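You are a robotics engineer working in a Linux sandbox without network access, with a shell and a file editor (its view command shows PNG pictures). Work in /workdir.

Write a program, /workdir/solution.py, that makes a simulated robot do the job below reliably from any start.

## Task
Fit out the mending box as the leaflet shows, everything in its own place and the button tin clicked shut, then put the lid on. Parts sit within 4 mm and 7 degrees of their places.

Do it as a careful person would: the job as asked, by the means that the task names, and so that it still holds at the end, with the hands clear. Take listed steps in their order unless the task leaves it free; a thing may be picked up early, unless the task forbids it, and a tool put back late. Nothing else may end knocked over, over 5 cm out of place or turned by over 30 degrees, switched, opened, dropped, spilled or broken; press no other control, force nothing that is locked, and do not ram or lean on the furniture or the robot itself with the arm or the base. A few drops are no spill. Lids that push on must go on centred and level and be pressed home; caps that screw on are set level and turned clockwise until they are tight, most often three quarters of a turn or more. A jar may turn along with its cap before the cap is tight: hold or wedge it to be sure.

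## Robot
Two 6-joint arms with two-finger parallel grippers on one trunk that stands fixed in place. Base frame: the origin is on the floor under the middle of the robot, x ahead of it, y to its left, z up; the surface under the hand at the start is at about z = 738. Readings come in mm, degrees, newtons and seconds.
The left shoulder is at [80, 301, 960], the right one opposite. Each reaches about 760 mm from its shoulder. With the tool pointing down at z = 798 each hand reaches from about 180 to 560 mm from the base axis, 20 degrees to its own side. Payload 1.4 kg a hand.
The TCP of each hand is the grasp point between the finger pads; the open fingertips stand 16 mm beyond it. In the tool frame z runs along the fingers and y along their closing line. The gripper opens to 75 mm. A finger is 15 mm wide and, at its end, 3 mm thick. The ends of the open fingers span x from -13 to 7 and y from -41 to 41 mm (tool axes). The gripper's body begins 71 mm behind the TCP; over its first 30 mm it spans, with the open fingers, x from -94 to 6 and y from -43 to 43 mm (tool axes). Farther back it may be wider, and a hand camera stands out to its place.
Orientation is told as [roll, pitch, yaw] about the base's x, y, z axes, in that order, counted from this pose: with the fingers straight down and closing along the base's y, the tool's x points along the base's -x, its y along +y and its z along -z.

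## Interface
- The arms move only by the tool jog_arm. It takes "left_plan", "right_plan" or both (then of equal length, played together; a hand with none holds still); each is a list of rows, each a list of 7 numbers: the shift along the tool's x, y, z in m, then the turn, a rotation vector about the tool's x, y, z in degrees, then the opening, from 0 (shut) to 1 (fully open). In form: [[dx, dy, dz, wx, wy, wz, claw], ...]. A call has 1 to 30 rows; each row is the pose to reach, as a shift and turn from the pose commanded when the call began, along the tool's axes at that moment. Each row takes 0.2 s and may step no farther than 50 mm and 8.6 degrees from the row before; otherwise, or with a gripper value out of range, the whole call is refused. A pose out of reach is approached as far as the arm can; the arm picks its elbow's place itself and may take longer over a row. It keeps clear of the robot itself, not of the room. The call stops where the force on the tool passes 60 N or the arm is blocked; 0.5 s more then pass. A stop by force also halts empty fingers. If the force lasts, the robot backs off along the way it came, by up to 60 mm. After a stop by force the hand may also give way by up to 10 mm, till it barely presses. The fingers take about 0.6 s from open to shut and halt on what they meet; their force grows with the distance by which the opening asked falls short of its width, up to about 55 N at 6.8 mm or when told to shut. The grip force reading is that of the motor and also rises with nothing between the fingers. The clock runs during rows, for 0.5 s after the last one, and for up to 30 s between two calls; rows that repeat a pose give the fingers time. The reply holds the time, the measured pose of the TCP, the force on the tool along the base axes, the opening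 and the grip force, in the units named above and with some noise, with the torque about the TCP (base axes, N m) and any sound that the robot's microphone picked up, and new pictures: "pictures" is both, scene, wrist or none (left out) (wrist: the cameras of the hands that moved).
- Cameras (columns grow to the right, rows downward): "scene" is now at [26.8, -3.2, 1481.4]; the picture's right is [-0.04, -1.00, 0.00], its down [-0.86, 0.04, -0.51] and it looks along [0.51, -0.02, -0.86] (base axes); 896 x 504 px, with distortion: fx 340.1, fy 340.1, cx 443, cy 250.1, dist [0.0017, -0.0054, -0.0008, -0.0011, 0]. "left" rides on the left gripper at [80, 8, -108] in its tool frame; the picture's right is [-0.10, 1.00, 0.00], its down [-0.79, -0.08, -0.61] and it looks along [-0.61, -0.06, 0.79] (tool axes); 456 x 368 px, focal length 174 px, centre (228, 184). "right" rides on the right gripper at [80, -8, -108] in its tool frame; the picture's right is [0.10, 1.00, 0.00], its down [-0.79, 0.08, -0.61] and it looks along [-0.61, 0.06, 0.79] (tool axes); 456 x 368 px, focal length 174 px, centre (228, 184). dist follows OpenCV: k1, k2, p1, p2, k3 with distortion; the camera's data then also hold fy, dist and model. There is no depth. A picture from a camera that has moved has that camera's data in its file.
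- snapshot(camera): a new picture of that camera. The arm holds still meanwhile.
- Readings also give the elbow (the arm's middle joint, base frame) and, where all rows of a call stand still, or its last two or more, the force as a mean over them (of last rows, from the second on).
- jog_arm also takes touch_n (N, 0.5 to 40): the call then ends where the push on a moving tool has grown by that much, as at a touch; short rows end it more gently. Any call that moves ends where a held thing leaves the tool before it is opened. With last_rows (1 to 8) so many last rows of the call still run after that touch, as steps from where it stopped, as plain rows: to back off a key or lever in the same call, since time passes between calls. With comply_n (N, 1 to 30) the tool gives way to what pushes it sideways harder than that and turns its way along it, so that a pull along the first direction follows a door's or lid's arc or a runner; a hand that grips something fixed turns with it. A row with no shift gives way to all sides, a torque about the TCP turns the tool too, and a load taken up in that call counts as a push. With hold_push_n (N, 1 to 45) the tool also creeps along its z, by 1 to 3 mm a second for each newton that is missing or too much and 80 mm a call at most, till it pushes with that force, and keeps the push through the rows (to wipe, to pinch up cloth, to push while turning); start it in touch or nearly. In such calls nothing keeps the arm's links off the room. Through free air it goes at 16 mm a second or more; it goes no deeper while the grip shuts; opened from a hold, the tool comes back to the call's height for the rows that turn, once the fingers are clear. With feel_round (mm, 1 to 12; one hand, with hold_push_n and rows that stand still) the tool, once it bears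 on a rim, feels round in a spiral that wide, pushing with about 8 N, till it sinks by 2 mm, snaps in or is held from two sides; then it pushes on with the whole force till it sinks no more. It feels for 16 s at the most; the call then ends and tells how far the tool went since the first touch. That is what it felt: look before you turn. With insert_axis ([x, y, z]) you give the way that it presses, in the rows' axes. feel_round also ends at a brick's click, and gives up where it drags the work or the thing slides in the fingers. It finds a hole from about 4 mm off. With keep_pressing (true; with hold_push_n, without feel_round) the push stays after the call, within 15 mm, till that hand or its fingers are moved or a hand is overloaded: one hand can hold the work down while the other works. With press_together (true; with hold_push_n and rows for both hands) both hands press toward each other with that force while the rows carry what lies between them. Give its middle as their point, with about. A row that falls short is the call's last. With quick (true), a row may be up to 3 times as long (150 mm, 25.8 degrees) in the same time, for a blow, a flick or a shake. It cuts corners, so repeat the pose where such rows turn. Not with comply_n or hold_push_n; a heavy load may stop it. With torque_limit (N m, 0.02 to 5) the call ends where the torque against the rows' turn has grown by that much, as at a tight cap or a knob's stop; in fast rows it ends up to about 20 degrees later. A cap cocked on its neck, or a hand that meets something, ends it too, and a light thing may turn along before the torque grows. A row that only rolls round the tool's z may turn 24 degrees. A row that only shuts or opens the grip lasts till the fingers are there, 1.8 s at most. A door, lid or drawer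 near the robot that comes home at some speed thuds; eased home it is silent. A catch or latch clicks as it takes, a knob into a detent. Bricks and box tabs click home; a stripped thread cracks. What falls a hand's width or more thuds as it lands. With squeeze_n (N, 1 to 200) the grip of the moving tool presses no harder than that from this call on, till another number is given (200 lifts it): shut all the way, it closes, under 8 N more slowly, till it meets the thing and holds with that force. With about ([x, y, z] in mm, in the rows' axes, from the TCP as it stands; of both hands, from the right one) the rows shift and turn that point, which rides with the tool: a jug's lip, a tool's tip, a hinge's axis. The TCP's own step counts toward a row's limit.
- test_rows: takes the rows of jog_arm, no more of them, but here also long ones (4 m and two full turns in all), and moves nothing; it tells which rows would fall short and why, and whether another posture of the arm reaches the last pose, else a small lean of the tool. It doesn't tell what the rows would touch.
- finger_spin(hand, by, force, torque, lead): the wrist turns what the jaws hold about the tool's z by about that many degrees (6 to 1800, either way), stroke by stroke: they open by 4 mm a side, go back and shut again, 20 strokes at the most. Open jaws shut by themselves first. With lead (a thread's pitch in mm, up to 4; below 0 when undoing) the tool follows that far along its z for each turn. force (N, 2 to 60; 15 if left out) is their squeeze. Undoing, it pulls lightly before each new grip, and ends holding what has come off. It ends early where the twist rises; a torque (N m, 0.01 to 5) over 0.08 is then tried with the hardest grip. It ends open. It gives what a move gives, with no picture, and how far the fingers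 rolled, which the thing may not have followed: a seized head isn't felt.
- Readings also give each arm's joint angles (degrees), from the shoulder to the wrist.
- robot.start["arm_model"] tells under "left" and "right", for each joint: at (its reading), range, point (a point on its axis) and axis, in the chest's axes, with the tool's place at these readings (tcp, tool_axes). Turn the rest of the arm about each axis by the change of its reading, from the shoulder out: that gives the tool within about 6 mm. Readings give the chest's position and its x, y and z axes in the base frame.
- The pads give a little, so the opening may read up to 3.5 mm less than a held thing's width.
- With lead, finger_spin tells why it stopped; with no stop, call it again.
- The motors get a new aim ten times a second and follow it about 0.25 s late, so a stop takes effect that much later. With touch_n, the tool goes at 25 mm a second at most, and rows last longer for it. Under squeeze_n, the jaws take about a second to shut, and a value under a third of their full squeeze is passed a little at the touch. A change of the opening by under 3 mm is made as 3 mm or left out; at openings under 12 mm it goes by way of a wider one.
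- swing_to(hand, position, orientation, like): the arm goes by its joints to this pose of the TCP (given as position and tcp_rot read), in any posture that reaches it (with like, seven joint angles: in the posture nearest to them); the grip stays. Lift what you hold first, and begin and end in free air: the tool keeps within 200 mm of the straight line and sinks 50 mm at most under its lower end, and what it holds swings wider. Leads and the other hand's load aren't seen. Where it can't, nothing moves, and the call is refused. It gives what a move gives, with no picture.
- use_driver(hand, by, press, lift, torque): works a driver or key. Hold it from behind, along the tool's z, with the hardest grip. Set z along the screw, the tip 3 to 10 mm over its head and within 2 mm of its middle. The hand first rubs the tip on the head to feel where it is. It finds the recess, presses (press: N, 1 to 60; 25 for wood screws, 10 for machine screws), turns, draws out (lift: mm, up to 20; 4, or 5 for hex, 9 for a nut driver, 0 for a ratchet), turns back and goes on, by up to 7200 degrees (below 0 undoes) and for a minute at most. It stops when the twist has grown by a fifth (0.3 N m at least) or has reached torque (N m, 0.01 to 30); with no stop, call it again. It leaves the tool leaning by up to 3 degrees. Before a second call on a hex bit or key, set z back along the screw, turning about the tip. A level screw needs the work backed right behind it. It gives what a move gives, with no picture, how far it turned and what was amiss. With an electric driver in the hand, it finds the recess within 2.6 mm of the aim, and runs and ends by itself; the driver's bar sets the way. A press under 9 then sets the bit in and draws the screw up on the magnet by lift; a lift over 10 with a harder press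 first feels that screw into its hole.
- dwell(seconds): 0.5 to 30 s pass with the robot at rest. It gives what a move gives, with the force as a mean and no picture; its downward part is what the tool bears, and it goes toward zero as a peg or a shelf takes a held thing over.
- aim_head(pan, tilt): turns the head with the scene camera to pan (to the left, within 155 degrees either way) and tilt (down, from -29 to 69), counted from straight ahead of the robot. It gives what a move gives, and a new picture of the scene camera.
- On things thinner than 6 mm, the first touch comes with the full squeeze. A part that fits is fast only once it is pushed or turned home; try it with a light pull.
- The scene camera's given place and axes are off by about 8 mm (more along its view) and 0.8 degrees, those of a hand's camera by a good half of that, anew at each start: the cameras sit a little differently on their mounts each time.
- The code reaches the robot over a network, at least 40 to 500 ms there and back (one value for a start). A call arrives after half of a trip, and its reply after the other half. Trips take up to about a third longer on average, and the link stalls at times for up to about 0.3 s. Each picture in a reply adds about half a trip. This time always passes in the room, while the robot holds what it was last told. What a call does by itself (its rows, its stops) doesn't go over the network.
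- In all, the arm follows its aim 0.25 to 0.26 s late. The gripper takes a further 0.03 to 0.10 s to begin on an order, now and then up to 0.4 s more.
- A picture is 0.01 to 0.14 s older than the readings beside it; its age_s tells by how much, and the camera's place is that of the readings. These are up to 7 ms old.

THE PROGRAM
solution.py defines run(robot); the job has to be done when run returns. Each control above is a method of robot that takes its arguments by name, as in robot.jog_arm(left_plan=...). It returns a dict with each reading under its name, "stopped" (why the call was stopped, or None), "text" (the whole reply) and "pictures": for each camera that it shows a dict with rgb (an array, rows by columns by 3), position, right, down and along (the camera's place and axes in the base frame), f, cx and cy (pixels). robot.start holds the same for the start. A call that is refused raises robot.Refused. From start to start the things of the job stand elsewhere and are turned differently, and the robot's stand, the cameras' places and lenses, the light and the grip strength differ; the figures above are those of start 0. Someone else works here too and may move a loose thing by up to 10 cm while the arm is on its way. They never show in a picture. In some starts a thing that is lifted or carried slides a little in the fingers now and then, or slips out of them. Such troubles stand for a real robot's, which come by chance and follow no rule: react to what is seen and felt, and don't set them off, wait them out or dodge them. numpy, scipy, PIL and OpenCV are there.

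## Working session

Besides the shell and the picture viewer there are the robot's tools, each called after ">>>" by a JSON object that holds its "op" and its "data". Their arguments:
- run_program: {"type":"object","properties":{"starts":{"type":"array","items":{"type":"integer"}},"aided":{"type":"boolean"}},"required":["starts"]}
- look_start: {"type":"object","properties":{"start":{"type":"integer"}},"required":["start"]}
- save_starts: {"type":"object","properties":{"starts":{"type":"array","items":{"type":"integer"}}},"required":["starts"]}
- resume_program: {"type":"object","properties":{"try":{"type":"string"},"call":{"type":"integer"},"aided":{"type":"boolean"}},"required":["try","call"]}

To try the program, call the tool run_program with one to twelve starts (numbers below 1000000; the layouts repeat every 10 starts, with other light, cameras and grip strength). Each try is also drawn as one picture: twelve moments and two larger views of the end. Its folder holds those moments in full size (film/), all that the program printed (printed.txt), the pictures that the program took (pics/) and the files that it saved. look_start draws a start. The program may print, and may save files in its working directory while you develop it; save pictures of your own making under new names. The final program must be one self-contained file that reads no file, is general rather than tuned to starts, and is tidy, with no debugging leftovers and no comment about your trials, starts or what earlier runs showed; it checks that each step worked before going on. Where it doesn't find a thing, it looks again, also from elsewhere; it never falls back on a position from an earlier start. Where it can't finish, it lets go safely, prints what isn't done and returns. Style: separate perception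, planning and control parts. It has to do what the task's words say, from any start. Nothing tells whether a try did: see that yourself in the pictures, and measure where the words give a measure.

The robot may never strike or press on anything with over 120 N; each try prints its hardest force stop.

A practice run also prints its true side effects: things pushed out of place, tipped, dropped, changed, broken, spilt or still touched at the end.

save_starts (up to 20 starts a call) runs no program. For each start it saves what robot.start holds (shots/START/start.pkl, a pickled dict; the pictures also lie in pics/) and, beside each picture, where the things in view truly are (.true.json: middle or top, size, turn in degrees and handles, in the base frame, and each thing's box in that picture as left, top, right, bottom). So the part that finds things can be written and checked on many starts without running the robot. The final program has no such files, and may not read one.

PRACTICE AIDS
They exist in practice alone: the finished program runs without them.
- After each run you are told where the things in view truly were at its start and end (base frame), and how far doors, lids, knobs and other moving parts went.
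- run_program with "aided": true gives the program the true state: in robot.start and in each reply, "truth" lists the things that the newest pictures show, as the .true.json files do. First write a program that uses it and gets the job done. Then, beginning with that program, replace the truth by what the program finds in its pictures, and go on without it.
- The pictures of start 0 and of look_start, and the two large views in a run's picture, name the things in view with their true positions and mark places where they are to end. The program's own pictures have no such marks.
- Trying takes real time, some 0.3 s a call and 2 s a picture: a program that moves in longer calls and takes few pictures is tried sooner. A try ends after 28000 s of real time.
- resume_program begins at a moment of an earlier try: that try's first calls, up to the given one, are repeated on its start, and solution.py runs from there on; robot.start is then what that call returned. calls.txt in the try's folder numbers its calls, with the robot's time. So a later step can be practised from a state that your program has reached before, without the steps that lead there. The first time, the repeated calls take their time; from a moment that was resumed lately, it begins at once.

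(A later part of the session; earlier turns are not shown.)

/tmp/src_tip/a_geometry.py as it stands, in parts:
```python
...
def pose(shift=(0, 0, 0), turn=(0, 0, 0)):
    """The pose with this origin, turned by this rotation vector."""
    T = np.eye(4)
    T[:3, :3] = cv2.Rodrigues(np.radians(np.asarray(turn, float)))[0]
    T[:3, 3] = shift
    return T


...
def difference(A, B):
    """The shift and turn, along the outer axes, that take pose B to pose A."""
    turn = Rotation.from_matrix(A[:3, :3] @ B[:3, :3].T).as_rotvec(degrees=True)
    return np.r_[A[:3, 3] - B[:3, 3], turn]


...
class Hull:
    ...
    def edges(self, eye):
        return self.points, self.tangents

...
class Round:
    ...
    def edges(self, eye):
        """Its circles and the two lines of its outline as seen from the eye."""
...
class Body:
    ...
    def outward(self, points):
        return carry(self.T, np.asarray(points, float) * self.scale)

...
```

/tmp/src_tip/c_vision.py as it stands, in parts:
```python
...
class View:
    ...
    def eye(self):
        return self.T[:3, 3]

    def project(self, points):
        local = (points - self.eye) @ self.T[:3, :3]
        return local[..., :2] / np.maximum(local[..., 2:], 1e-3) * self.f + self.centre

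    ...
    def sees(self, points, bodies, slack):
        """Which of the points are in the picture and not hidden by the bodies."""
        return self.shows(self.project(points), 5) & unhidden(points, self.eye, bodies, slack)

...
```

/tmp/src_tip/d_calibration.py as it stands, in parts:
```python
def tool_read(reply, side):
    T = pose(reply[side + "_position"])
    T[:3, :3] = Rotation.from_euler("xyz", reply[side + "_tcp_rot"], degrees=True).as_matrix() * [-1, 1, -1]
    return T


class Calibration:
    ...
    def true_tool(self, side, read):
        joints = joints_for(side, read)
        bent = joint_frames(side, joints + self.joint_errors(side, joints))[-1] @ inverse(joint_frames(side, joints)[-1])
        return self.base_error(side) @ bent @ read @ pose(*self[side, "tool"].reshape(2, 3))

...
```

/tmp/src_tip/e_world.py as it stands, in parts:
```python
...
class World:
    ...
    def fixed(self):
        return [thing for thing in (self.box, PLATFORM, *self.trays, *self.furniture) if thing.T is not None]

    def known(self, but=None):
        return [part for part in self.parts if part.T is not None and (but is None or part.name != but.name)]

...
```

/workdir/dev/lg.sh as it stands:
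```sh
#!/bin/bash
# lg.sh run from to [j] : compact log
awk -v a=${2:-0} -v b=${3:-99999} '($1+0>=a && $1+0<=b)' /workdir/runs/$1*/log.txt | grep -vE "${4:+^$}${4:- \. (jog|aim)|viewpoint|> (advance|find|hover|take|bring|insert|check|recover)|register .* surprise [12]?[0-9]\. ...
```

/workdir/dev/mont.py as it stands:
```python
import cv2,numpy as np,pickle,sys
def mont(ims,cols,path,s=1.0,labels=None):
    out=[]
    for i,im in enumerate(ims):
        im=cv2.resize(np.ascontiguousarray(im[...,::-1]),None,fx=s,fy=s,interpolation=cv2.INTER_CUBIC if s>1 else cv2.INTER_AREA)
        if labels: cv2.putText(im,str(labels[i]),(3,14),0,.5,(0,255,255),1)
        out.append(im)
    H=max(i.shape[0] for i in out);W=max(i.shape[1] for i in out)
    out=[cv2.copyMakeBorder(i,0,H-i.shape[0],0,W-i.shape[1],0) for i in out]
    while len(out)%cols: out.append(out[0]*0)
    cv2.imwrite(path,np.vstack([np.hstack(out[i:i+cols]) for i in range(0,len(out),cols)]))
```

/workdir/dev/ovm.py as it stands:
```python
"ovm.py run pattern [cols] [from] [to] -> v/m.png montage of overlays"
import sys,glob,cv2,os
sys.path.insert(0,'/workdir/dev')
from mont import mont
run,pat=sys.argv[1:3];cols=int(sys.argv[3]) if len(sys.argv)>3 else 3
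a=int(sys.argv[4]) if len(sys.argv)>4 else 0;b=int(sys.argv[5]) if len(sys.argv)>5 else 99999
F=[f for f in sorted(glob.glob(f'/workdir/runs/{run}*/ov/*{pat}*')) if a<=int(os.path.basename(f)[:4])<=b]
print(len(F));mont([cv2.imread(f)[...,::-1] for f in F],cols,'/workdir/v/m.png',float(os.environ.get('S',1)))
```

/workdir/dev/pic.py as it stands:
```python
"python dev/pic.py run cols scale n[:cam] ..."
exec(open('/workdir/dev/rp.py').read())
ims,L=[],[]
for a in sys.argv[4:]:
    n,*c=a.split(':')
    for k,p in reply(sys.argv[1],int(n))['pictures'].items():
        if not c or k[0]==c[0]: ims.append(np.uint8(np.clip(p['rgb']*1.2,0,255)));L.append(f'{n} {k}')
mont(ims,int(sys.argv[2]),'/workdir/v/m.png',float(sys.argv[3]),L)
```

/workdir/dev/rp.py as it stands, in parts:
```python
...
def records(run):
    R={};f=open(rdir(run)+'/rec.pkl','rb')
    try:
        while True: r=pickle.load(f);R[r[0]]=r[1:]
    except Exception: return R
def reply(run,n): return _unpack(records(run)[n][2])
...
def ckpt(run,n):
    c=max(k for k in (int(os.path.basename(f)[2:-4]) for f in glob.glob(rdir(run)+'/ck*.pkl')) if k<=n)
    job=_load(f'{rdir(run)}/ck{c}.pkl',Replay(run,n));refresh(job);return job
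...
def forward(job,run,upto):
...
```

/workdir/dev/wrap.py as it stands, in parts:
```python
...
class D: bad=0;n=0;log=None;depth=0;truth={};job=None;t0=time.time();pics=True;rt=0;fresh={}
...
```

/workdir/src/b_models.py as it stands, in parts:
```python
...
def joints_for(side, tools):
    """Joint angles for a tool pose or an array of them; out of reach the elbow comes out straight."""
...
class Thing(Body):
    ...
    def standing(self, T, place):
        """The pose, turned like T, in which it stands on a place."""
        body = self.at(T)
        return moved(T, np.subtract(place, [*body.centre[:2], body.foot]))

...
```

```bash
cd /workdir && python dev/pic.py 028_start15 4 0.9 870 872 && cp v/m.png v/m1.png && python dev/pic.py 028_start11 4 0.9 843 866 876 && python -c "
import cv2,numpy as np
a,b=cv2.imread('v/m1.png'),cv2.imread('v/m.png');w=min(a.shape[1],b.shape[1]);cv2.imwrite('v/m.png',np.vstack([a[:,:w],b[:,:w]]))"; cat src/c_vision.py
```

```text
# ======================================================================================
# Perception
# ======================================================================================

class View:
    """A picture with a pinhole camera; told is the camera's pose as given, T as estimated."""

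    def __init__(self, picture, camera=None, reply=None):
        self.camera, self.reply, self.hands, self.spotter, self.registered = camera, reply, [], None, False
        self.f, self.centre = picture["f"], np.array([picture["cx"], picture["cy"]]) - 0.5
        self.rgb = np.asarray(picture["rgb"], np.float32)
        if picture.get("dist") is not None:
            K = np.array([[self.f, 0, self.centre[0]], [0, self.f, self.centre[1]], [0, 0, 1]])
            real = K.copy()
            real[1, 1] = picture.get("fy", self.f)
            maps = cv2.initUndistortRectifyMap(real, np.asarray(picture["dist"], float), None, K,
                                               self.rgb.shape[1::-1], cv2.CV_32FC1)
            self.rgb = np.clip(cv2.remap(self.rgb, *maps, cv2.INTER_CUBIC, borderMode=cv2.BORDER_REPLICATE), 0, 255)
        self.size = np.array(self.rgb.shape[1::-1])
        self.told = np.eye(4)
        self.told[:3, :3] = Rotation.from_matrix(np.c_[picture["right"], picture["down"], picture["along"]]).as_matrix()
        self.told[:3, 3] = picture["position"]
        self.T = self.told.copy()

    @property
    def eye(self):
        return self.T[:3, 3]

    def project(self, points):
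        local = (points - self.eye) @ self.T[:3, :3]
        return local[..., :2] / np.maximum(local[..., 2:], 1e-3) * self.f + self.centre

    def rays(self, pixels):
        flat = (np.asarray(pixels, float) - self.centre) / self.f
        return unit(np.concatenate([flat, np.ones_like(flat[..., :1])], -1)) @ self.T[:3, :3].T

    def on_level(self, pixels, z):
        rays = self.rays(pixels)
        return self.eye + rays * ((z - self.eye[2]) / np.minimum(rays[..., 2:], -1e-3))

    def shows(self, pixels, margin=0):
        return ((pixels > margin) & (pixels < self.size - 1 - margin)).all(-1)

    def sees(self, points, bodies, slack):
        """Which of the points are in the picture and not hidden by the bodies."""
        return self.shows(self.project(points), 5) & unhidden(points, self.eye, bodies, slack)

    def sample(self, pixels, image=None):
        """Interpolated values of the picture, or of a map of its size, at a 2-D array of pixels."""
        return cv2.remap(self.rgb if image is None else image, np.float32(pixels), None, cv2.INTER_LINEAR,
                         borderMode=cv2.BORDER_REPLICATE)


class Outline:
    """The visible edges of a body in a view, each with the colours expected across it."""

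    ACROSS = np.arange(-3.25, 3.3, 0.5)

    def __init__(self, view, body, others):
        self.view, self.body = view, body
        scene = [body] + [b for b in others if b.name != body.name]
        points, tangents = body.edges(view.eye)
        world = body.outward(points)
        keep = np.flatnonzero(view.shows(view.project(world), 4))
        offset = world[keep] - view.eye
        distance = np.linalg.norm(offset, axis=1)
        keep = keep[trace(scene, view.eye, offset / distance[:, None])[0] > distance - 0.3]
        pixels = view.project(world[keep])
        along = unit(view.project(body.outward(points[keep] + 0.1 * tangents[keep])) - pixels)
        normals = along[:, ::-1] * [1, -1]
        rays = view.rays(pixels[:, None] + self.ACROSS[:, None] * normals[:, None])
        colours = trace(scene, view.eye, rays.reshape(-1, 3))[1].reshape(-1, len(self.ACROSS), 3)
        steps = np.diff(colours, axis=1)
        clear = np.linalg.norm(steps[:, steps.shape[1] // 2], axis=1) > 22
        self.points, self.pixels, self.normals = points[keep][clear], pixels[clear], normals[clear]
        self.index = keep[clear]
        self.flanks = tint(colours[clear][:, [3, -4]])
        self.plain = np.linalg.norm(steps[clear][:, [3, 4, 5, 7, 8, 9]], axis=-1).sum(1) < 20
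        self.steps = ndimage.gaussian_filter1d(steps[clear], 1.7, axis=1, mode="constant")

    def __len__(self):
        return len(self.points)

    def match(self, span):
        """Scores how well the picture agrees with each edge at shifts up to span pixels across it.

        Either the colours change across the edge as expected, or there is a step between the expected hues in any light.
        """
        self.shifts = np.arange(-2 * span, 2 * span + 1) / 2
        across = np.arange(-3.25 - span, 3.3 + span, 0.5)
        line = self.pixels[:, None] + across[:, None] * self.normals[:, None]
        along = (self.normals[:, ::-1] * [1, -1])[:, None]
        colours = sum(self.view.sample(line + k * along) for k in (-0.8, 0, 0.8)) / 3
        count = self.steps.shape[1]
        window, peak = np.float32(np.exp(-0.5 * ((np.arange(count) - count // 2) / [[4.0], [1.7]]) ** 2))
        slides = np.lib.stride_tricks.sliding_window_view(np.diff(colours, axis=1), count, axis=1)
        common = np.einsum("nsck,nkc->ns", slides, self.steps * window[:, None])
        power = np.einsum("nsck,k->ns", slides * slides, window) + 40
        expected = (self.steps ** 2).sum(2) @ window[:, None]
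        step = np.linalg.norm(slides @ (peak * window), axis=-1) / np.sqrt(peak ** 2 @ window * power)
        tints = tint(colours)
        gaps = np.stack([tints[:, k:k + len(self.shifts)] for k in (3, count - 3)], 2) - self.flanks[:, None]
        alike = np.exp(-0.5 * (gaps ** 2).sum(2) @ np.square([0.4, 0.4, 0.15])) * self.plain[:, None]
        self.scores = np.maximum(common / np.sqrt(expected * (power + 0.08 * expected)), step * alike)

    def offsets(self):
        """How far each edge has moved across itself since the outline was taken."""
        return ((self.view.project(self.body.outward(self.points)) - self.pixels) * self.normals).sum(1)

    def best(self, near, spread):
        """Each edge's most likely shift, given that it lies about so near to a guess, and its score."""
        s = self.scores
        peaks = np.where((s[:, 1:-1] >= s[:, :-2]) & (s[:, 1:-1] > s[:, 2:]), s[:, 1:-1], 0)
        k = (peaks ** 3 / (1 + ((self.shifts[1:-1] - near[:, None]) / spread) ** 2)).argmax(1) + 1
        rows = np.arange(len(s))
        a, b, c = s[rows, k - 1], s[rows, k], s[rows, k + 1]
        return self.shifts[k] + np.clip(0.25 * (c - a) / np.maximum(2 * b - a - c, 1e-6), -0.5, 0.5), peaks[rows, k - 1]

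    def confirmed(self):
        """Which of the edges the picture shows where the body now puts them."""
        now = self.offsets()
        shift, score = self.best(now, 0.7)
        return (score > 0.5) & (np.abs(shift - now) < 1)


def agreement(outlines, doubt):
    """The share of the edges that are confirmed, reckoned as if there were so many more that are not."""
    return float(sum(outline.confirmed().sum() for outline in outlines) / (sum(map(len, outlines)) + doubt))


def fit(arrange, count, sights, spans=(5, 2), extra=None):
    """Fits models to pictures.

    arrange(x) places cameras and bodies by count numbers that are a priori standard normal.
    sights() gives (view, body, other bodies) for all that is to be compared. extra(), if given,
    returns further residuals in units of their uncertainty. Returns x, its covariance and the outlines.
    """
    x, covariance, outlines = np.zeros(count), np.eye(count), []
    for span in spans:
        arrange(x)
        outlines = [o for o in (Outline(*sight) for sight in sights()) if len(o) >= 6]
        if not outlines:
            break

        def readings(values):
            arrange(values)
            return np.concatenate([o.offsets() for o in outlines] + [extra() if extra else []])

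        for outline in outlines:
            outline.match(span)
        base = readings(x)
        J = np.array([readings(x + 1e-3 * e) - base for e in np.eye(count)]).T / 1e-3
        ends = np.cumsum([len(o) for o in outlines])
        step = np.zeros(count)
        for spread in np.geomspace(span * 0.8, 0.45, 9):
            now = base + J @ step
            wanted, weights = np.zeros(len(base)), np.ones(len(base))
            for outline, end in zip(outlines, ends):
                rows = slice(end - len(outline), end)
                wanted[rows], score = outline.best(now[rows], spread)
                trust = np.clip((score - 0.3) / 0.5, 0, 1) ** 2 / (1 + ((wanted[rows] - now[rows]) / spread / 1.5) ** 2) ** 2
                weights[rows] = trust / (spread ** 2 * (1 + len(outline) / 150))
            covariance = np.linalg.inv(J.T @ (J * weights[:, None]) + np.eye(count))
            step = covariance @ (J.T @ (weights * (wanted - base)) - x)
        x = x + step
    arrange(x)
    return x, covariance, outlines


def search(arrange, trials, sight):
    """Of many trial values for arrange, the one whose edges fall best on those of the picture."""
    arrange(np.zeros(trials.shape[1]))
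    outline = Outline(*sight)
    view, body = outline.view, outline.body
    if len(outline) < 6:
        return np.zeros(trials.shape[1])
    some = np.linspace(0, len(outline) - 1, min(len(outline), 400)).astype(int)
    drift = []
    for e in np.eye(trials.shape[1]):
        arrange(1e-3 * e)
        drift.append((view.project(body.outward(outline.points[some])) - outline.pixels[some]) / 1e-3)
    smooth = cv2.GaussianBlur(view.rgb, (0, 0), 1.2)
    slopes = [cv2.Sobel(smooth, -1, *order, scale=1 / 8) for order in ((1, 0), (0, 1))]
    strength = np.sqrt((slopes[0] ** 2 + slopes[1] ** 2).sum(2, keepdims=True) + 60)
    expected = unit(outline.steps[some, 5:8].sum(1))
    scores = []
    for batch in np.array_split(trials, 1 + len(trials) // 1000):
        pixels = outline.pixels[some] + np.tensordot(batch, drift, 1)
        scores.append(sum(np.einsum("tnc,nc->t", view.sample(pixels, slopes[k] / strength) * view.shows(pixels)[..., None],
                                    expected * outline.normals[some, k, None]) for k in (0, 1)))
    best = trials[np.concatenate(scores).argmax()]
    arrange(best)
    return best


def grid(*ranges):
    """All combinations of steps within each (reach, step) to either side of zero."""
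    axes = [np.arange(-int(reach / step), int(reach / step) + 1) * step for reach, step in ranges]
    return np.stack(np.meshgrid(*axes, indexing="ij"), -1).reshape(-1, len(axes)).astype(float)
```

View /workdir/v/m.png

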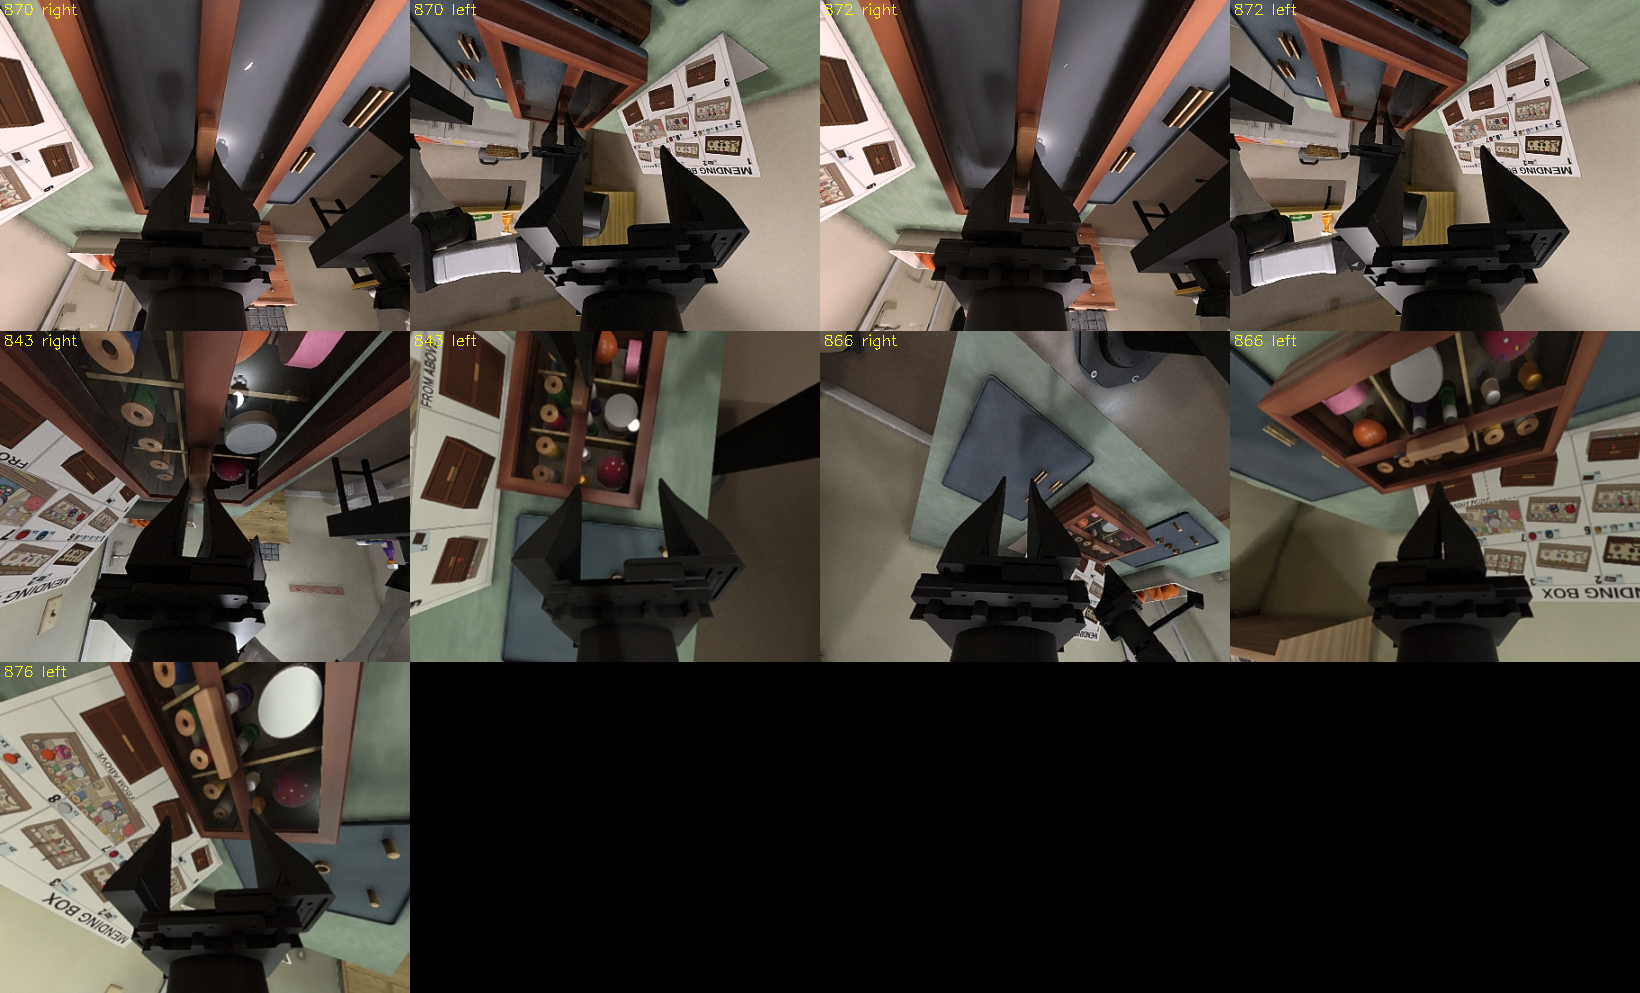

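```bash
cd /workdir && for s in 10 11 12 13 14 15 18 19; do grep -B1 "check_seat .* False" runs/028_start$s/log.txt | grep -v "^--" | paste - - | sed -E 's/ +/ /g' | awk -v s=$s '{o=""; for(i=11;i<=NF;i++){o=o" "$i}; print s,$1,"thr",$4,"agr",$6,o}' | sed -E 's/\[ ?[0-9]{3}\.[^]]*\]//; s/cert [0-9.]+//; s/\[[0-9.]+s\]//; s/False off//' | awk '$2<860 || $1==13' | cut -c1-130; done
```

```text
11 801 thr 0.00 agr 0.15  gold thimble  [-0.7 0.3 1.1 0.6 -0.2 0. ]  tilt 1  terr [-0.2 -1.3 0.6] 
11 803 thr 0.03 agr 0.25  gold thimble  [-0.8 0.2 1.1 0.6 -0.2 0. ]  tilt 1  terr [-0.2 -1.3 0.6] 
11 806 thr 0.01 agr 0.24  pin cushion  [ 0.2 -0.8 1.9 -0.2 -1.1 -0. ]  tilt 1  terr [-0.9 -1.6 1.4] 
11 808 thr 0.01 agr 0.15  pin cushion  [ 0.2 -0.8 1.9 -0.2 -1.1 -0. ]  tilt 1  terr [-0.9 -1.6 1.4] 
11 810 thr 0.00 agr 0.21  pin cushion  [ 0.3 -0.7 1.9 -0.2 -1.1 -0. ]  tilt 1  terr [-0.9 -1.6 1.4] 
11 814 thr 0.00 agr 0.82  tin lid  [-0.1 -0.9 -4.8 -1.1 5.8 -0. ]  tilt 6  
11 816 thr 0.19 agr 0.55  tape measure  [-1.6 -1.3 3.1 -9. 5.6 -1.5]  tilt 86  
13 574 thr 0.04 agr 0.60  gold thimble  [ 3.4 0.2 2.1 -1.8 -11.1 -0.1]  tilt 11  terr [ 0.4 2.1 -0. ] 
15 763 thr 0.00 agr 0.00  tin lid  [ 2.3 0.9 -0.1 0.2 -0.5 0.2]  tilt 1  
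18 656 thr 0.41 agr 0.42  gold thimble  [ 7.4 3.7 5.4 1.8 -2.7 0.7]  tilt 3  terr [-9. -5.3 -2.2] 
18 658 thr 0.54 agr 0.18  gold thimble  [ 7.4 3.8 5.4 1.8 -2.7 0.7]  tilt 3  terr [-9. -5.3 -2.2] 
18 660 thr 0.73 agr 0.28  gold thimble  [ 7.4 3.7 5.4 1.8 -2.7 0.7]  tilt 3  terr [-9. -5.3 -2.2] 
18 663 thr 0.53 agr 0.27  gold thimble  [ 7.3 3.7 5.4 1.8 -2.7 0.7]  tilt 3  terr [-9. -5.3 -2.2] 
```

```bash
cd /workdir && X="path|register|search_for" W=150 dev/lg.sh 028_start12 405 446 | head -50; S=0.6 python dev/ovm.py 028_start12 blue_reel 3 405 446
```

```text
406 lower 2.4
409 seen_through 0.11 agr 0.85
409 check_seat white reel True off [0.5 0.1 -0.3 -0.4 0 -0] [589.2 125.4 774] tilt 0 cert 0.67 terr [1.2 -0.6 1]
409 ATTEMPT blue reel 0 real 1050 cpu 137
412 review blue reel True [682.2 -17.2 763.5] tilt 0 cert 0.49 terr [0.2 1.8 -0.5]
412 pick blue reel cost 12.4 right [677 -26 791] tilt 61 width 24 stations 1
416 review blue reel False None
416 MISHAP hover it is no longer where it was
416 ATTEMPT blue reel 1.0 real 1069 cpu 142
420 review blue reel True [683.8 -18.5 764.1] tilt 0 cert 0.52 terr [1.8 0.5 0.1]
422 review blue reel True [684.2 -18.1 764.9] tilt 0 cert 0.52 terr [2.2 0.9 0.9]
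422 pick blue reel cost 12.5 right [679 -27 792] tilt 62 width 24 stations 1
424 review blue reel False None
424 MISHAP hover it is no longer where it was
424 ATTEMPT blue reel 2.0 real 1090 cpu 147
428 review blue reel True [683.5 -18.9 764.7] tilt 0 cert 0.58 terr [1.5 0.1 0.7]
430 review blue reel True [684 -20.3 764.2] tilt 0 cert 0.59 terr [2 -1.3 0.2]
433 review blue reel True [683.9 -21.8 764.6] tilt 0 cert 0.53 terr [1.9 -2.8 0.6]
433 pick blue reel cost 12.1 right [680 -28 790] tilt 62 width 24 stations 1
435 review blue reel True [685 -21.5 764.7] tilt 0 cert 0.17 terr [3 -2.5 0.7]
444 lower -6.0
445 review blue reel False None
445 MISHAP take it is no longer where it was
445 ATTEMPT blue reel 3.0 real 1122 cpu 153
7
```

```bash
cd /workdir && cp v/m.png v/m1.png && python dev/pic.py 028_start12 4 0.9 412 416 435 445 && cat > dev/cat.py <<'E'
import cv2,numpy as np
a,b=cv2.imread('/workdir/v/m1.png'),cv2.imread('/workdir/v/m.png');w=max(a.shape[1],b.shape[1])
cv2.imwrite('/workdir/v/m.png',np.vstack([np.pad(x,((0,0),(0,w-x.shape[1]),(0,0))) for x in (a,b)]))
E
python dev/cat.py; cat src/c_vision2.py
```

```text
UNLIKE = 2.3
CELL = 4.0
MAP = np.stack(np.meshgrid(np.arange(40, 960, CELL), np.arange(-900, 1000, CELL), [0.0]), -1)[:, :, 0]
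REACHES = np.array([np.linalg.norm((MAP - SHOULDERS[side])[..., :2], axis=-1) for side in SIDES])


def chroma(rgb):
    """Two numbers for the hue and depth of a colour, and the logarithm of its brightness."""
    total = rgb.sum(-1, keepdims=True) + 45
    return np.concatenate([rgb @ np.float32([[0.71, 0.41], [-0.71, 0.41], [0, -0.82]]) / total, np.log(total)], -1)


def tint(rgb):
    """A colour in units of how much the look of one paint varies."""
    c = chroma(rgb)
    depth = np.linalg.norm(c[..., :2], axis=-1, keepdims=True) + 1e-6
    return np.concatenate([2.8 * c[..., :2] * np.arcsinh(depth / 0.1) / depth, 2.2 * c[..., 2:]], -1)


def unlike(gap):
    return np.minimum(np.log1p((gap * gap).sum(-1)), UNLIKE)


def unlike_paint(seen, expected):
    """How badly a tint fits an expected one; it may well be darker, for lying in a shadow."""
    gap = seen - expected
    gap[..., 2] = np.maximum(gap[..., 2], 0.6 * gap[..., 2])
    return unlike(gap)


def pixel_grid(width, height):
    return np.stack(np.meshgrid(np.arange(width), np.arange(height)), -1)


def blurred(image, sigma):
    return cv2.GaussianBlur(np.float32(image), (0, 0), sigma)


def commonest(hues, usual):
    """The most frequent of the hues that are not far from the usual one."""
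    weights = np.exp(-0.5 * ((hues - usual) ** 2).sum(1) / 0.028 ** 2)
    counts = np.histogram2d(*(hues - usual).T, 81, [(-0.1, 0.1)] * 2, weights=weights)[0]
    return usual + (np.array(np.unravel_index(blurred(counts, 3).argmax(), counts.shape)) - 40) * 0.2 / 81


def expanse(hues, hue):
    """Where a picture has one hue, which may drift slowly across it."""
    gaps, drift = blurred(hues - hue, 1.4), 0
    for _ in range(3):
        alike = np.linalg.norm(gaps - drift, axis=-1) < 0.0115
        drift = blurred(gaps * alike[..., None], 20) / (blurred(alike, 20)[..., None] + 0.05)
    return alike


def room_within(area):
    """How far each cell of an area of the map lies from its border."""
    return np.minimum(cv2.distanceTransform(np.uint8(area), cv2.DIST_L2, 5), 1e4) * CELL


def grown(area, distance):
    return room_within(~area) <= distance if distance > 0 else room_within(area) > -distance


def pieces(area, gap=0):
    """The cells of each connected piece of an area, the largest first."""
    labels, count = ndimage.label(grown(area, gap) if gap else area)
    return sorted((MAP[area & (labels == k + 1)] for k in range(count)), key=len, reverse=True)


def corners_of(cells):
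    """The corners of the convex outline of some cells, anticlockwise."""
    corners = cv2.approxPolyDP(cv2.convexHull(np.float32(cells[:, :2])), CELL, True)[:, 0]
    return np.c_[corners, np.zeros(len(corners))]


def best_rectangle(values, seed):
    """The cells of the rectangle round a point over which the values of the map's cells add up to the most."""
    def span(steps, weights):
        sums, zero = np.cumsum(np.bincount(steps.ravel() - steps.min(), weights.ravel())), -steps.min()
        return (steps > sums[:zero].argmin() - zero) & (steps <= sums[zero:].argmax())

    def at_angle(angle):
        xs, ys, _ = np.moveaxis(np.int32(((MAP - seed) @ spin(angle)[:3, :3] / CELL).round()), -1, 0)
        wide = span(ys, values * span(xs, values))
        return wide & span(xs, values * wide)

    return max(map(at_angle, np.arange(-45, 45, 0.75)), key=lambda cells: values[cells].sum())


def covered(outlines):
    """The cells of the map that lie within any of some convex outlines."""
    cells = np.zeros(MAP.shape[:2], np.uint8)
    for corners in outlines:
        cv2.fillConvexPoly(cells, cv2.convexHull(np.int32(((corners - MAP[0, 0])[:, :2] / CELL).round())), 1)
    return cells > 0


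def round_about(places, radius):
    return covered(place + radius * ring(16) for place in places)


def footprints(bodies):
    return covered(body.outward(body.corners) for body in bodies)


class Spotter:
    """Finds things in one view by their colours, where the backdrop does not explain the picture."""

    def __init__(self, view, backdrop, level, top):
        self.view, self.backdrop = view, backdrop
        shape = view.rgb.shape[:2]
        _, expected, owner = trace(backdrop, view.eye, view.rays(pixel_grid(*view.size)).reshape(-1, 3))
        grounds = np.array([body.solids[0].paint for body in backdrop] + ["table"])[owner].reshape(shape)
        colours = chroma(blurred(view.rgb, 0.7))
        strange, light, cover = np.full(shape, UNLIKE), np.zeros(shape), np.full(shape, 1e-3)
        spots = view.on_level(pixel_grid(*view.size), level)[..., :2]
        over_top = view.sample((spots - MAP[0, 0, :2]) / CELL, np.float32(top)) > 0.5
        misfits, hues = {paint: np.full(shape, np.inf) for paint in ("table", "tray")}, {"table": 1.0}
        self.clear, self.vivid = grounds != "hand", np.linalg.norm(colours[..., :2], axis=-1) > 0.2
        for paint in misfits:
            usual, samples = chroma(np.float32(PAINT[paint])), colours[(grounds == paint) & over_top][::7]
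            if len(samples) < 50:
                continue
            hues[paint] = commonest(samples[:, :2], usual[:2])
            off = (colours[..., :2] - hues[paint]) / 0.02
            bright = colours[..., 2] > np.median(samples[:, 2]) + 0.33
            misfits[paint] = (off * off).sum(-1) + 2 * bright
            bare = (grounds == paint) & (misfits[paint] < 2)
            for _ in range(2):
                weight, total = blurred(bare, 10) + 1e-4, blurred(bare * (colours[..., 2] - usual[2]), 10)
                brighter = colours[..., 2] - usual[2] - total / weight
                bare &= np.abs(brighter) < 0.3
            light, cover = light + total, cover + weight
            gap = np.dstack([off, np.maximum(brighter, 0) / 0.14, np.minimum(brighter, 0) / 0.55])
            strange = np.minimum(strange, np.where(weight > 0.01, unlike(gap), UNLIKE))
        if view.camera == "scene":
            self.bare = self.clear & expanse(colours[..., :2], hues["table"])
            self.like_tray = misfits["tray"] < np.minimum(misfits["table"], 2)
        light = np.clip(blurred(light, 12) / blurred(cover, 12), -0.8, 0.4)
        self.lit = np.float32(view.rgb * np.exp(-0.8 * light)[..., None])
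        built = np.where(np.isin(grounds, ("table", "tray")), UNLIKE, unlike_paint(tint(self.lit), tint(expected).reshape(*shape, 3)))
        built[np.isin(grounds, ("paper", "basket")) | (grounds == "table") & ~over_top] = 1.0
        built[~self.clear] = 0
        self.strange = np.float32(np.minimum(strange, ndimage.minimum_filter(built, 3)))

    def mapped(self, image, level):
        pixels = self.view.project(MAP + UP * level)
        return (self.view.sample(pixels, np.float32(image)) > 0.5) & self.view.shows(pixels)

    def places(self, body, level, others, area, count):
        """Where within an area of the table's map the body's colours gather most."""
        view = self.view
        points = MAP + UP * level
        pixels = view.project(points)
        strange = self.strange.copy()
        for other in others:
            corners = view.project(other.outward(other.corners))
            if np.abs(corners).max() < 5000:
                cv2.fillConvexPoly(strange, cv2.convexHull(np.int32(corners.round())), 0)
        seen = tint(view.sample(pixels, self.lit))
        shades = tint(np.outer((1, 0.7, 0.45), PAINT[body.paint]))
        gain = view.sample(pixels, strange) - 0.4 - np.min([unlike(seen - shade) for shade in shades], 0)
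        gain = np.maximum(gain, 0) * view.shows(pixels) * grown(area, 30)
        width = 0.4 * body.reach / CELL
        gain = (blurred(gain, width) - 0.8 * blurred(gain, 2.2 * width)) * area
        places, least = [], 0.1 * max(gain.max(), 0.02)
        while len(places) < count and gain.max() > least:
            places.append(points[np.unravel_index(gain.argmax(), gain.shape)])
            gain[np.linalg.norm(points - places[-1], axis=-1) < max(0.85 * body.reach, 20)] = 0
        return places


class Patch:
    """A small square of a view around a place, in which poses of a thing are compared with the picture."""

    def __init__(self, spotter, thing, place, others, leeway):
        self.view, self.thing, self.place = view, _, _ = spotter.view, thing, place
        distance, along = length(place - view.eye), unit(place - view.eye)
        self.grain = max(thing.grain, 0.6 * distance / view.f)
        self.width, self.slide = 2 * int(thing.reach * thing.scale * 1.1 / self.grain) + 7, int(leeway / self.grain)
        right = unit(np.cross(along, view.T[:3, 1]))
        self.axes = np.array([right, np.cross(along, right)]) * self.grain
        size = self.width + 2 * self.slide
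        points = place + (pixel_grid(size, size) - size // 2) @ self.axes
        pixels, rays = view.project(points), unit(points - view.eye)
        self.seen = tint(view.sample(pixels, spotter.lit))
        depth, colour, owner = (a.reshape(size, size, *a.shape[1:]) for a in trace(others + spotter.backdrop, view.eye, rays.reshape(-1, 3)))
        explained = np.where((owner >= 0) & (owner < len(others)), 0.7 * unlike_paint(self.seen, tint(colour)), UNLIKE)
        self.strange = np.minimum(view.sample(pixels, spotter.strange), ndimage.minimum_filter(explained, 3))
        self.open = (depth > distance - 0.6 * thing.reach) & view.shows(pixels)
        self.rays = rays[self.slide:size - self.slide, self.slide:size - self.slide].reshape(-1, 3)
        self.gains = {}

    def gain(self, key, colour):
        """How much better than the backdrop this colour explains each pixel, for each slide."""
        if key not in self.gains:
            gain = np.float32((self.strange - 0.3 - unlike_paint(self.seen, tint(colour))) * self.open)
            self.gains[key] = np.lib.stride_tricks.sliding_window_view(gain, (2 * self.slide + 1,) * 2)
        return self.gains[key]

    def centred(self, T, point):
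        """The pose shifted on its level until the thing's middle is seen at a point."""
        middle = self.thing.at(T).centre
        return moved(T, self.view.on_level(self.view.project(point), middle[2]) - middle) if self.slide else T

    def match(self, T):
        """Slides the thing to where it explains most; gives the area explained, the area in view and the pose."""
        T = self.centred(T, self.place)
        _, colour, owner = trace([self.thing.at(T)], self.view.eye, self.rays)
        gap, nearest = ndimage.distance_transform_edt(owner.reshape(-1, self.width) < 0, return_indices=True)
        rows, columns = np.nonzero(gap <= 3)
        colour = colour.reshape(-1, self.width, 3)[tuple(nearest[:, rows, columns])]
        keys, firsts, groups = np.unique(np.round(np.log(colour) * 5) @ [1, 64, 4096], return_index=True, return_inverse=True)
        inside, beside, total = gap[rows, columns] == 0, gap[rows, columns] > 1, np.zeros((2 * self.slide + 1,) * 2)
        for group, (key, first) in enumerate(zip(keys, firsts)):
            gain, own, rim = self.gain(key, colour[first]), inside & (groups == group), beside & (groups == group)
            total += gain[rows[own], columns[own]].sum(0) - 0.8 * np.maximum(gain[rows[rim], columns[rim]], 0).sum(0)
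        down, across = np.unravel_index(total.argmax(), total.shape)
        in_view = self.open[rows[inside] + down, columns[inside] + across].sum()
        T = self.centred(T, self.place + (np.array([across, down]) - self.slide) @ self.axes)
        return total.max() / (UNLIKE - 0.3) * self.grain ** 2, in_view * self.grain ** 2, T
```

View /workdir/v/m.png

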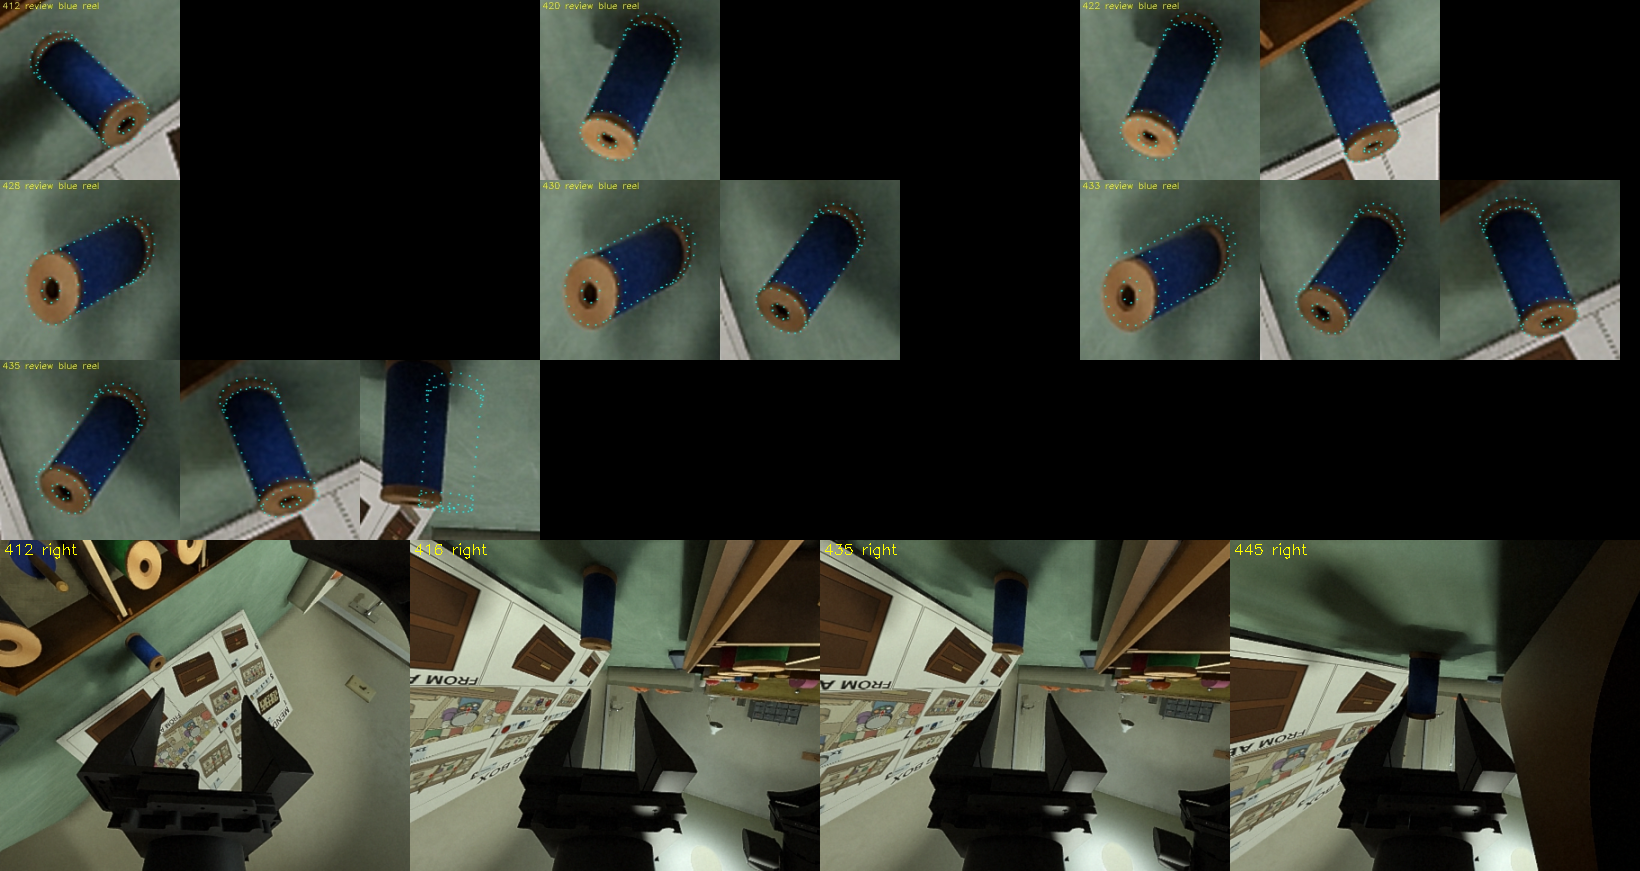

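```bash
cd /workdir && cat > dev/jt.py <<'E'
"jt.py run side from to : joint readings against commands"
exec(open('/workdir/dev/rp.py').read())
run,side=sys.argv[1:3]
R=records(run)
cmd=None
for n in range(int(sys.argv[3]),int(sys.argv[4])+1):
    name,kw,o=R[n]
    T=tool_read(o,side)
    if side+'_plan' in kw:
        r=np.array(kw[side+'_plan'][-1]); 
        cmd=T if cmd is None else cmd@pose(r[:3]*1000,r[3:6])
        print(n,len(kw[side+'_plan']),np.delete(np.round(o[side+'_joint angles'],1),2)-[0,0,0,0,90,0],'ik',joints_for(side,T),'d',difference(T,cmd),'F',o[side+'_contact_force'],o['stopped'] or '')
E
python dev/jt.py 028_start12 right 428 445 | sed 's/  */ /g' | cut -c1-170 | sed -n '1,9p;16,18p'; grep -E "^ 4(28|30|33|35) .*register" runs/028_start12/log.txt | cut -c1-120
```

```text
428 1 [ 27.6 56.6 62.6 14.2 -15.4 -83.4] ik [ 27.5 56.6 62.5 14.3 -15.4 -83.3] d [0. 0. 0. 0. 0. 0.] F [-1.2, -1.0, -0.8] 
429 12 [ 27.8 64.9 45.9 20.6 3.5 -39.9] ik [ 27.9 64.8 46.1 20.4 3.5 -39.8] d [ 0.5 -0.4 -0.3 -0.1 -0.6 0.3] F [2.2, 0.3, -0.5] 
430 1 [ 27.8 65. 45.9 20.6 3.4 -39.9] ik [ 27.8 65. 45.8 20.7 3.5 -39.9] d [ 0.7 -0.5 -0.8 -0.2 -0.5 0.3] F [0.1, 0.3, -0.1] 
431 24 [33.1 64.3 43.6 25.2 26.4 50. ] ik [33.1 64.4 43.4 25.2 26.4 50. ] d [ 0.9 -1.8 -1.3 -0.1 -0.3 0.1] F [2.6, 1.4, 0.2] 
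432 1 [33.4 64.4 43.3 25.5 27.4 54. ] ik [33.4 64.4 43.3 25.5 27.4 54.1] d [ 0.8 -1.9 -1.5 -0. -0.3 -0. ] F [-1.1, 0.6, -0.6] 
433 1 [33.4 64.4 43.2 25.5 27.4 54. ] ik [33.4 64.4 43.2 25.6 27.4 54.1] d [ 0.8 -1.8 -1.2 -0. -0.3 -0. ] F [-0.2, -0.2, -0.4] 
434 22 [ 17.2 79.1 28.5 20.5 -35.5 -24.2] ik [ 17.2 79.1 28.5 20.5 -35.5 -24.2] d [-1. 0.9 -2.1 -0.1 -0.1 0. ] F [2.1, 0.4, -0.8] 
435 1 [ 17.1 79.1 28.6 20.5 -35.5 -24.2] ik [ 17.1 79.2 28.4 20.6 -35.5 -24.2] d [-1.1 0.4 -3.2 -0.1 0. 0. ] F [1.1, 1.5, -1.3] 
436 2 [ 17. 82. 25.7 20.1 -35.5 -24.2] ik [ 17. 81.8 26.2 19.8 -35.4 -24.2] d [ 1.1 -0.5 -0.2 0.1 -0.3 -0.3] F [-1.8, -1.2, 0.7] 
443 1 [ 16.9 85.4 25.7 16.5 -35.6 -24.4] ik [ 16.9 85.7 25.2 16.9 -35.7 -24.4] d [ 1.8 -0.5 1.1 0.1 -0.5 0. ] F [-2.3, -0.4, 0.5] 
444 1 [ 17. 85.2 27.2 15.8 -35.6 -24.4] ik [ 16.9 85.4 26.8 16. -35.7 -24.4] d [-0.5 -0.4 -2.4 -0. -0. 0. ] F [2.9, 0.5, -1.1] 
445 1 [ 16.9 85.2 27.2 15.8 -35.6 -24.4] ik [ 16.9 85.2 27.2 15.8 -35.7 -24.4] d [-0.7 -0.5 -2.8 -0. -0. 0. ] F [1.1, 0.3, -0.9] 
 428   870s     register right agr 0.74 surprise 2.4 box [531.7  25.9 740.7 -94.2] scale 0.932 [0.1s]
```

```bash
cd /workdir && cat > /tmp/t1.py <<'E'
exec(open('/workdir/dev/rp.py').read())
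run='028_start12'
job=ckpt(run,424);w=job.world;D.log=open('/dev/null','w')
V=forward(job,run,445)
c=w.calibration
for k in ('base','joints','sag','play','tool'): print(k,c['right',k])
for n in (428,430,433,435,445):
    v=V[n][0];r=tool_read(v.reply,'right');print(n,difference(c.true_tool('right',r),r),c.true_tool('right',r)[:3,3], 'eye',v.eye, difference(v.told,r@c.mounts['right']))
    print([ (t['name'],np.round(t['centre'],1)) for t in v.reply['truth'] if 'blue' in t['name']])
print([(b.name,b.centre,b.scale) for b in w.furniture])
E
python /tmp/t1.py; W=120 dev/lg.sh 028_start12 433 445 j | grep jog
```

```text
base [ 0.2  0.4  1.  -0.4 -0.  -0. ]
joints [-0.7 -0.2 -0.2 -2.5 -2.4  0.7]
sag [ 0.3 -0.2  0. ]
play [-0.  0.  0.  0. -0. -0.]
tool [ 0.2 -0.4 -1.2  0.1  0.3  0.1]
428 [-4.8 -0.6  8.   2.5 -1.1  0.3] [638.5   5.9 873.6] eye [ 634.8 -124.4  923.2] [-0.5  3.4  2.2  0.1  0.3  0.1]
[('blue thread reel', array([682., -19., 764.]))]
430 [-4.1  0.   5.9  2.5 -1.1  0.3] [662.5 -23.  863.5] eye [ 578.7 -129.6  887.7] [2.2 1.9 2.7 0.3 0.1 0.1]
[('blue thread reel', array([682., -19., 764.]))]
433 [-4.4  1.6  5.5  3.  -0.9  0.6] [636.3  30.  880.9] eye [506.1  68.4 886.8] [ 1.1 -4.   1.2  0.2 -0.4 -0. ]
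[('blue thread reel', array([682., -19., 764.]))]
435 [-6.4 -4.1  7.9  1.8 -1.1  0.7] [678.3 -25.8 833. ] eye [ 616.7 -145.5  811.4] [2.8 0.5 3.2 0.3 0.1 0.1]
[('blue thread reel', array([682., -19., 764.]))]
445 [-6.3 -4.5  7.9  1.8 -1.1  0.7] [680.3 -27.6 784. ] eye [ 618.6 -147.9  761.4] [2.8 0.5 3.2 0.3 0.1 0.1]
[('blue thread reel', array([678., -18., 764.]))]
[('leaflet', array([839.8,   6.1, 879.7]), np.float64(0.9898387664978286)), ('basket', array([784. , 675.2, 800.7]), 1.0)]
433  jog r 1 {'pictures': 'wrist'} [640.7, 28.4, 875.4] F [-0.2, -0.2, -0.4] w 74.6 
434  jog r 22 [684.8, -21.2, 826.2] F [2.1, 0.4, -0.8] w 43.5 
435  jog r 1 {'pictures': 'wrist'} [684.7, -21.7, 825.1] F [1.1, 1.5, -1.3] w 43.5 
436  jog r 2 [688.4, -22.0, 812.9] F [-1.8, -1.2, 0.7] w 43.5 
437  jog r 1 [688.2, -22.4, 808.2] F [-1.7, -0.3, 0.7] w 43.5 
438  jog r 1 [688.6, -23.5, 802.0] F [-3.5, -1.1, 1.1] w 43.5 
439  jog r 1 [688.0, -23.2, 797.4] F [-1.6, -0.1, 0.4] w 43.5 
440  jog r 1 [687.7, -22.9, 792.1] F [0.8, 0.5, 0.6] w 43.5 
441  jog r 1 [688.2, -22.5, 788.0] F [1.6, -0.5, -0.3] w 43.5 
442  jog r 1 [689.3, -21.9, 784.4] F [3.1, 0.6, 0.3] w 43.5 
443  jog r 1 [689.3, -22.5, 782.7] F [-2.3, -0.4, 0.5] w 43.5 
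444  jog r 1 [686.8, -23.0, 776.5] F [2.9, 0.5, -1.1] w 43.5 
445  jog r 1 {'pictures': 'wrist'} [686.6, -23.1, 776.1] F [1.1, 0.3, -0.9] w 43.5 
```

```bash
cd /workdir && cat dev/dv.py | head -40; cat > /tmp/t1.py <<'E'
exec(open('/workdir/dev/rp.py').read())
run='028_start12'
job=ckpt(run,424);w=job.world;D.log=open('/dev/null','w')
V=forward(job,run,445)
p=[p for p in w.parts if p.name=='blue reel'][0]
p.T=p.standing(np.eye(4),(682.5,-19,w.table))
ims=[]
for n in (430,433,435,445):
    v=V[n][0]
    im=cv2.resize(np.uint8(np.clip(v.rgb*1.3,0,255)),None,fx=1.7,fy=1.7)
    for b in [w.box,p,w.furniture[0],v.hands[-1]]:
        x=b.outward(b.edges(v.eye)[0]);x=x[v.sees(x,[b]+w.fixed()+w.known(b)+v.hands,.3)]
        for q in v.project(x): cv2.circle(im,tuple(np.int32(((q+.5)*1.7-.5)*16).tolist()),10,(0,255,255),-1,cv2.LINE_AA,4)
    ims.append(im)
mont(ims,2,'/workdir/v/m.png',1)
E
python /tmp/t1.py
```

```text
import sys,glob,pickle,time,json,os
os.environ['OMP_NUM_THREADS']=os.environ['OPENBLAS_NUM_THREADS']='1'
sys.path.insert(0,'/workdir/dev')
from mont import mont
for f in sorted(glob.glob('/workdir/src/[a-z]_*.py')): exec(compile(open(f).read(),f,'exec'),globals())
np.set_printoptions(suppress=True,linewidth=200,precision=2)
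def render(view,bodies,s=1):
    W,H=view.size*s
    g=np.stack(np.meshgrid((np.arange(W)+.5)/s-.5,(np.arange(H)+.5)/s-.5),-1)
    return np.clip(trace(bodies,view.eye,view.rays(g).reshape(-1,3))[1],0,255).reshape(H,W,3).astype(np.uint8)
def overlay(view,bodies,s=3,box=None,others=(),gain=1.0,col=(0,255,255)):
    x0,y0,x1,y1=box if box is not None else (0,0,*view.size)
    M=np.array([[s,0,-x0*s+(s-1)/2],[0,s,-y0*s+(s-1)/2]],float)
    im=cv2.warpAffine(np.clip(view.rgb*gain,0,255).astype(np.uint8),M,(int((x1-x0)*s),int((y1-y0)*s)),flags=cv2.INTER_CUBIC)
    for b in bodies:
        P,Tn=b.edges(view.eye);w=b.outward(P);d=np.linalg.norm(w-view.eye,axis=1)
        k=(trace(list(bodies)+list(others),view.eye,unit(w-view.eye))[0]>d-.3)&view.shows(view.project(w))
        for p,q in zip(view.project(b.outward(P[k]-.6*Tn[k])),view.project(b.outward(P[k]+.6*Tn[k]))):
            cv2.line(im,tuple(np.int32((M@[*p,1])*16).tolist()),tuple(np.int32((M@[*q,1])*16).tolist()),col,1,cv2.LINE_AA,4)
    return im
def around(view,P,r):
    c=view.project(np.asarray(P,float));return (c[0]-r,c[1]-r,c[0]+r,c[1]+r)
def tcp(o,side):
    T=np.eye(4);T[:3,:3]=Rotation.from_euler('xyz',o[side+'_tcp_rot'],degrees=True).as_matrix()@np.diag([-1.,1,-1]);T[:3,3]=o[side+'_position'];return T
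_L={}
def getlog(s):
    if s not in _L: _L.clear();_L[s]=pickle.load(open(f'/workdir/runs/004_start{s}/log.pkl' if s<10 else '/workdir/runs/003_start3/log.pkl','rb'))
    return _L[s]
def getview(s,i):
    global CAL
    if 'CAL' not in globals(): CAL=pickle.load(open('/workdir/dev/cal1.pkl','rb'))
    o=getlog(s)[i];(c,p),=o['pictures'].items();v=View(p,c);T,B,sc=CAL[s]['T'][i];T=inverse(B)@T;T[:3,3]*=CAL[s]['scale']/sc;v.T=CAL[s]['box']@T;v.scale=CAL[s]['scale'];v.table=CAL[s]['box'][2,3]
    v.hand=[Body('hand',finger_solids(o[c+'_grip_width'])+palm_solids(75),v.T@inverse(CAL[s]['mounts'][c]))] if c!='scene' else [];return v
def patch(view,P,size=80,n=240,gain=1.15):
    "upright virtual view"
    z=unit(P-view.eye);x=unit(np.cross(z,UP));d=length(P-view.eye)
    w=View(dict(f=n*d/size,cx=n/2,cy=n/2,rgb=np.zeros((n,n,3)),right=x,down=np.cross(z,x),along=z,position=view.eye))
    g=np.stack(np.meshgrid(np.arange(n),np.arange(n)),-1)
    w.rgb=np.clip(cv2.remap(view.rgb,np.float32(view.project(view.eye+w.rays(g)*d)),None,cv2.INTER_CUBIC)*gain,0,255);return w
def truth(s,upto=45):
```

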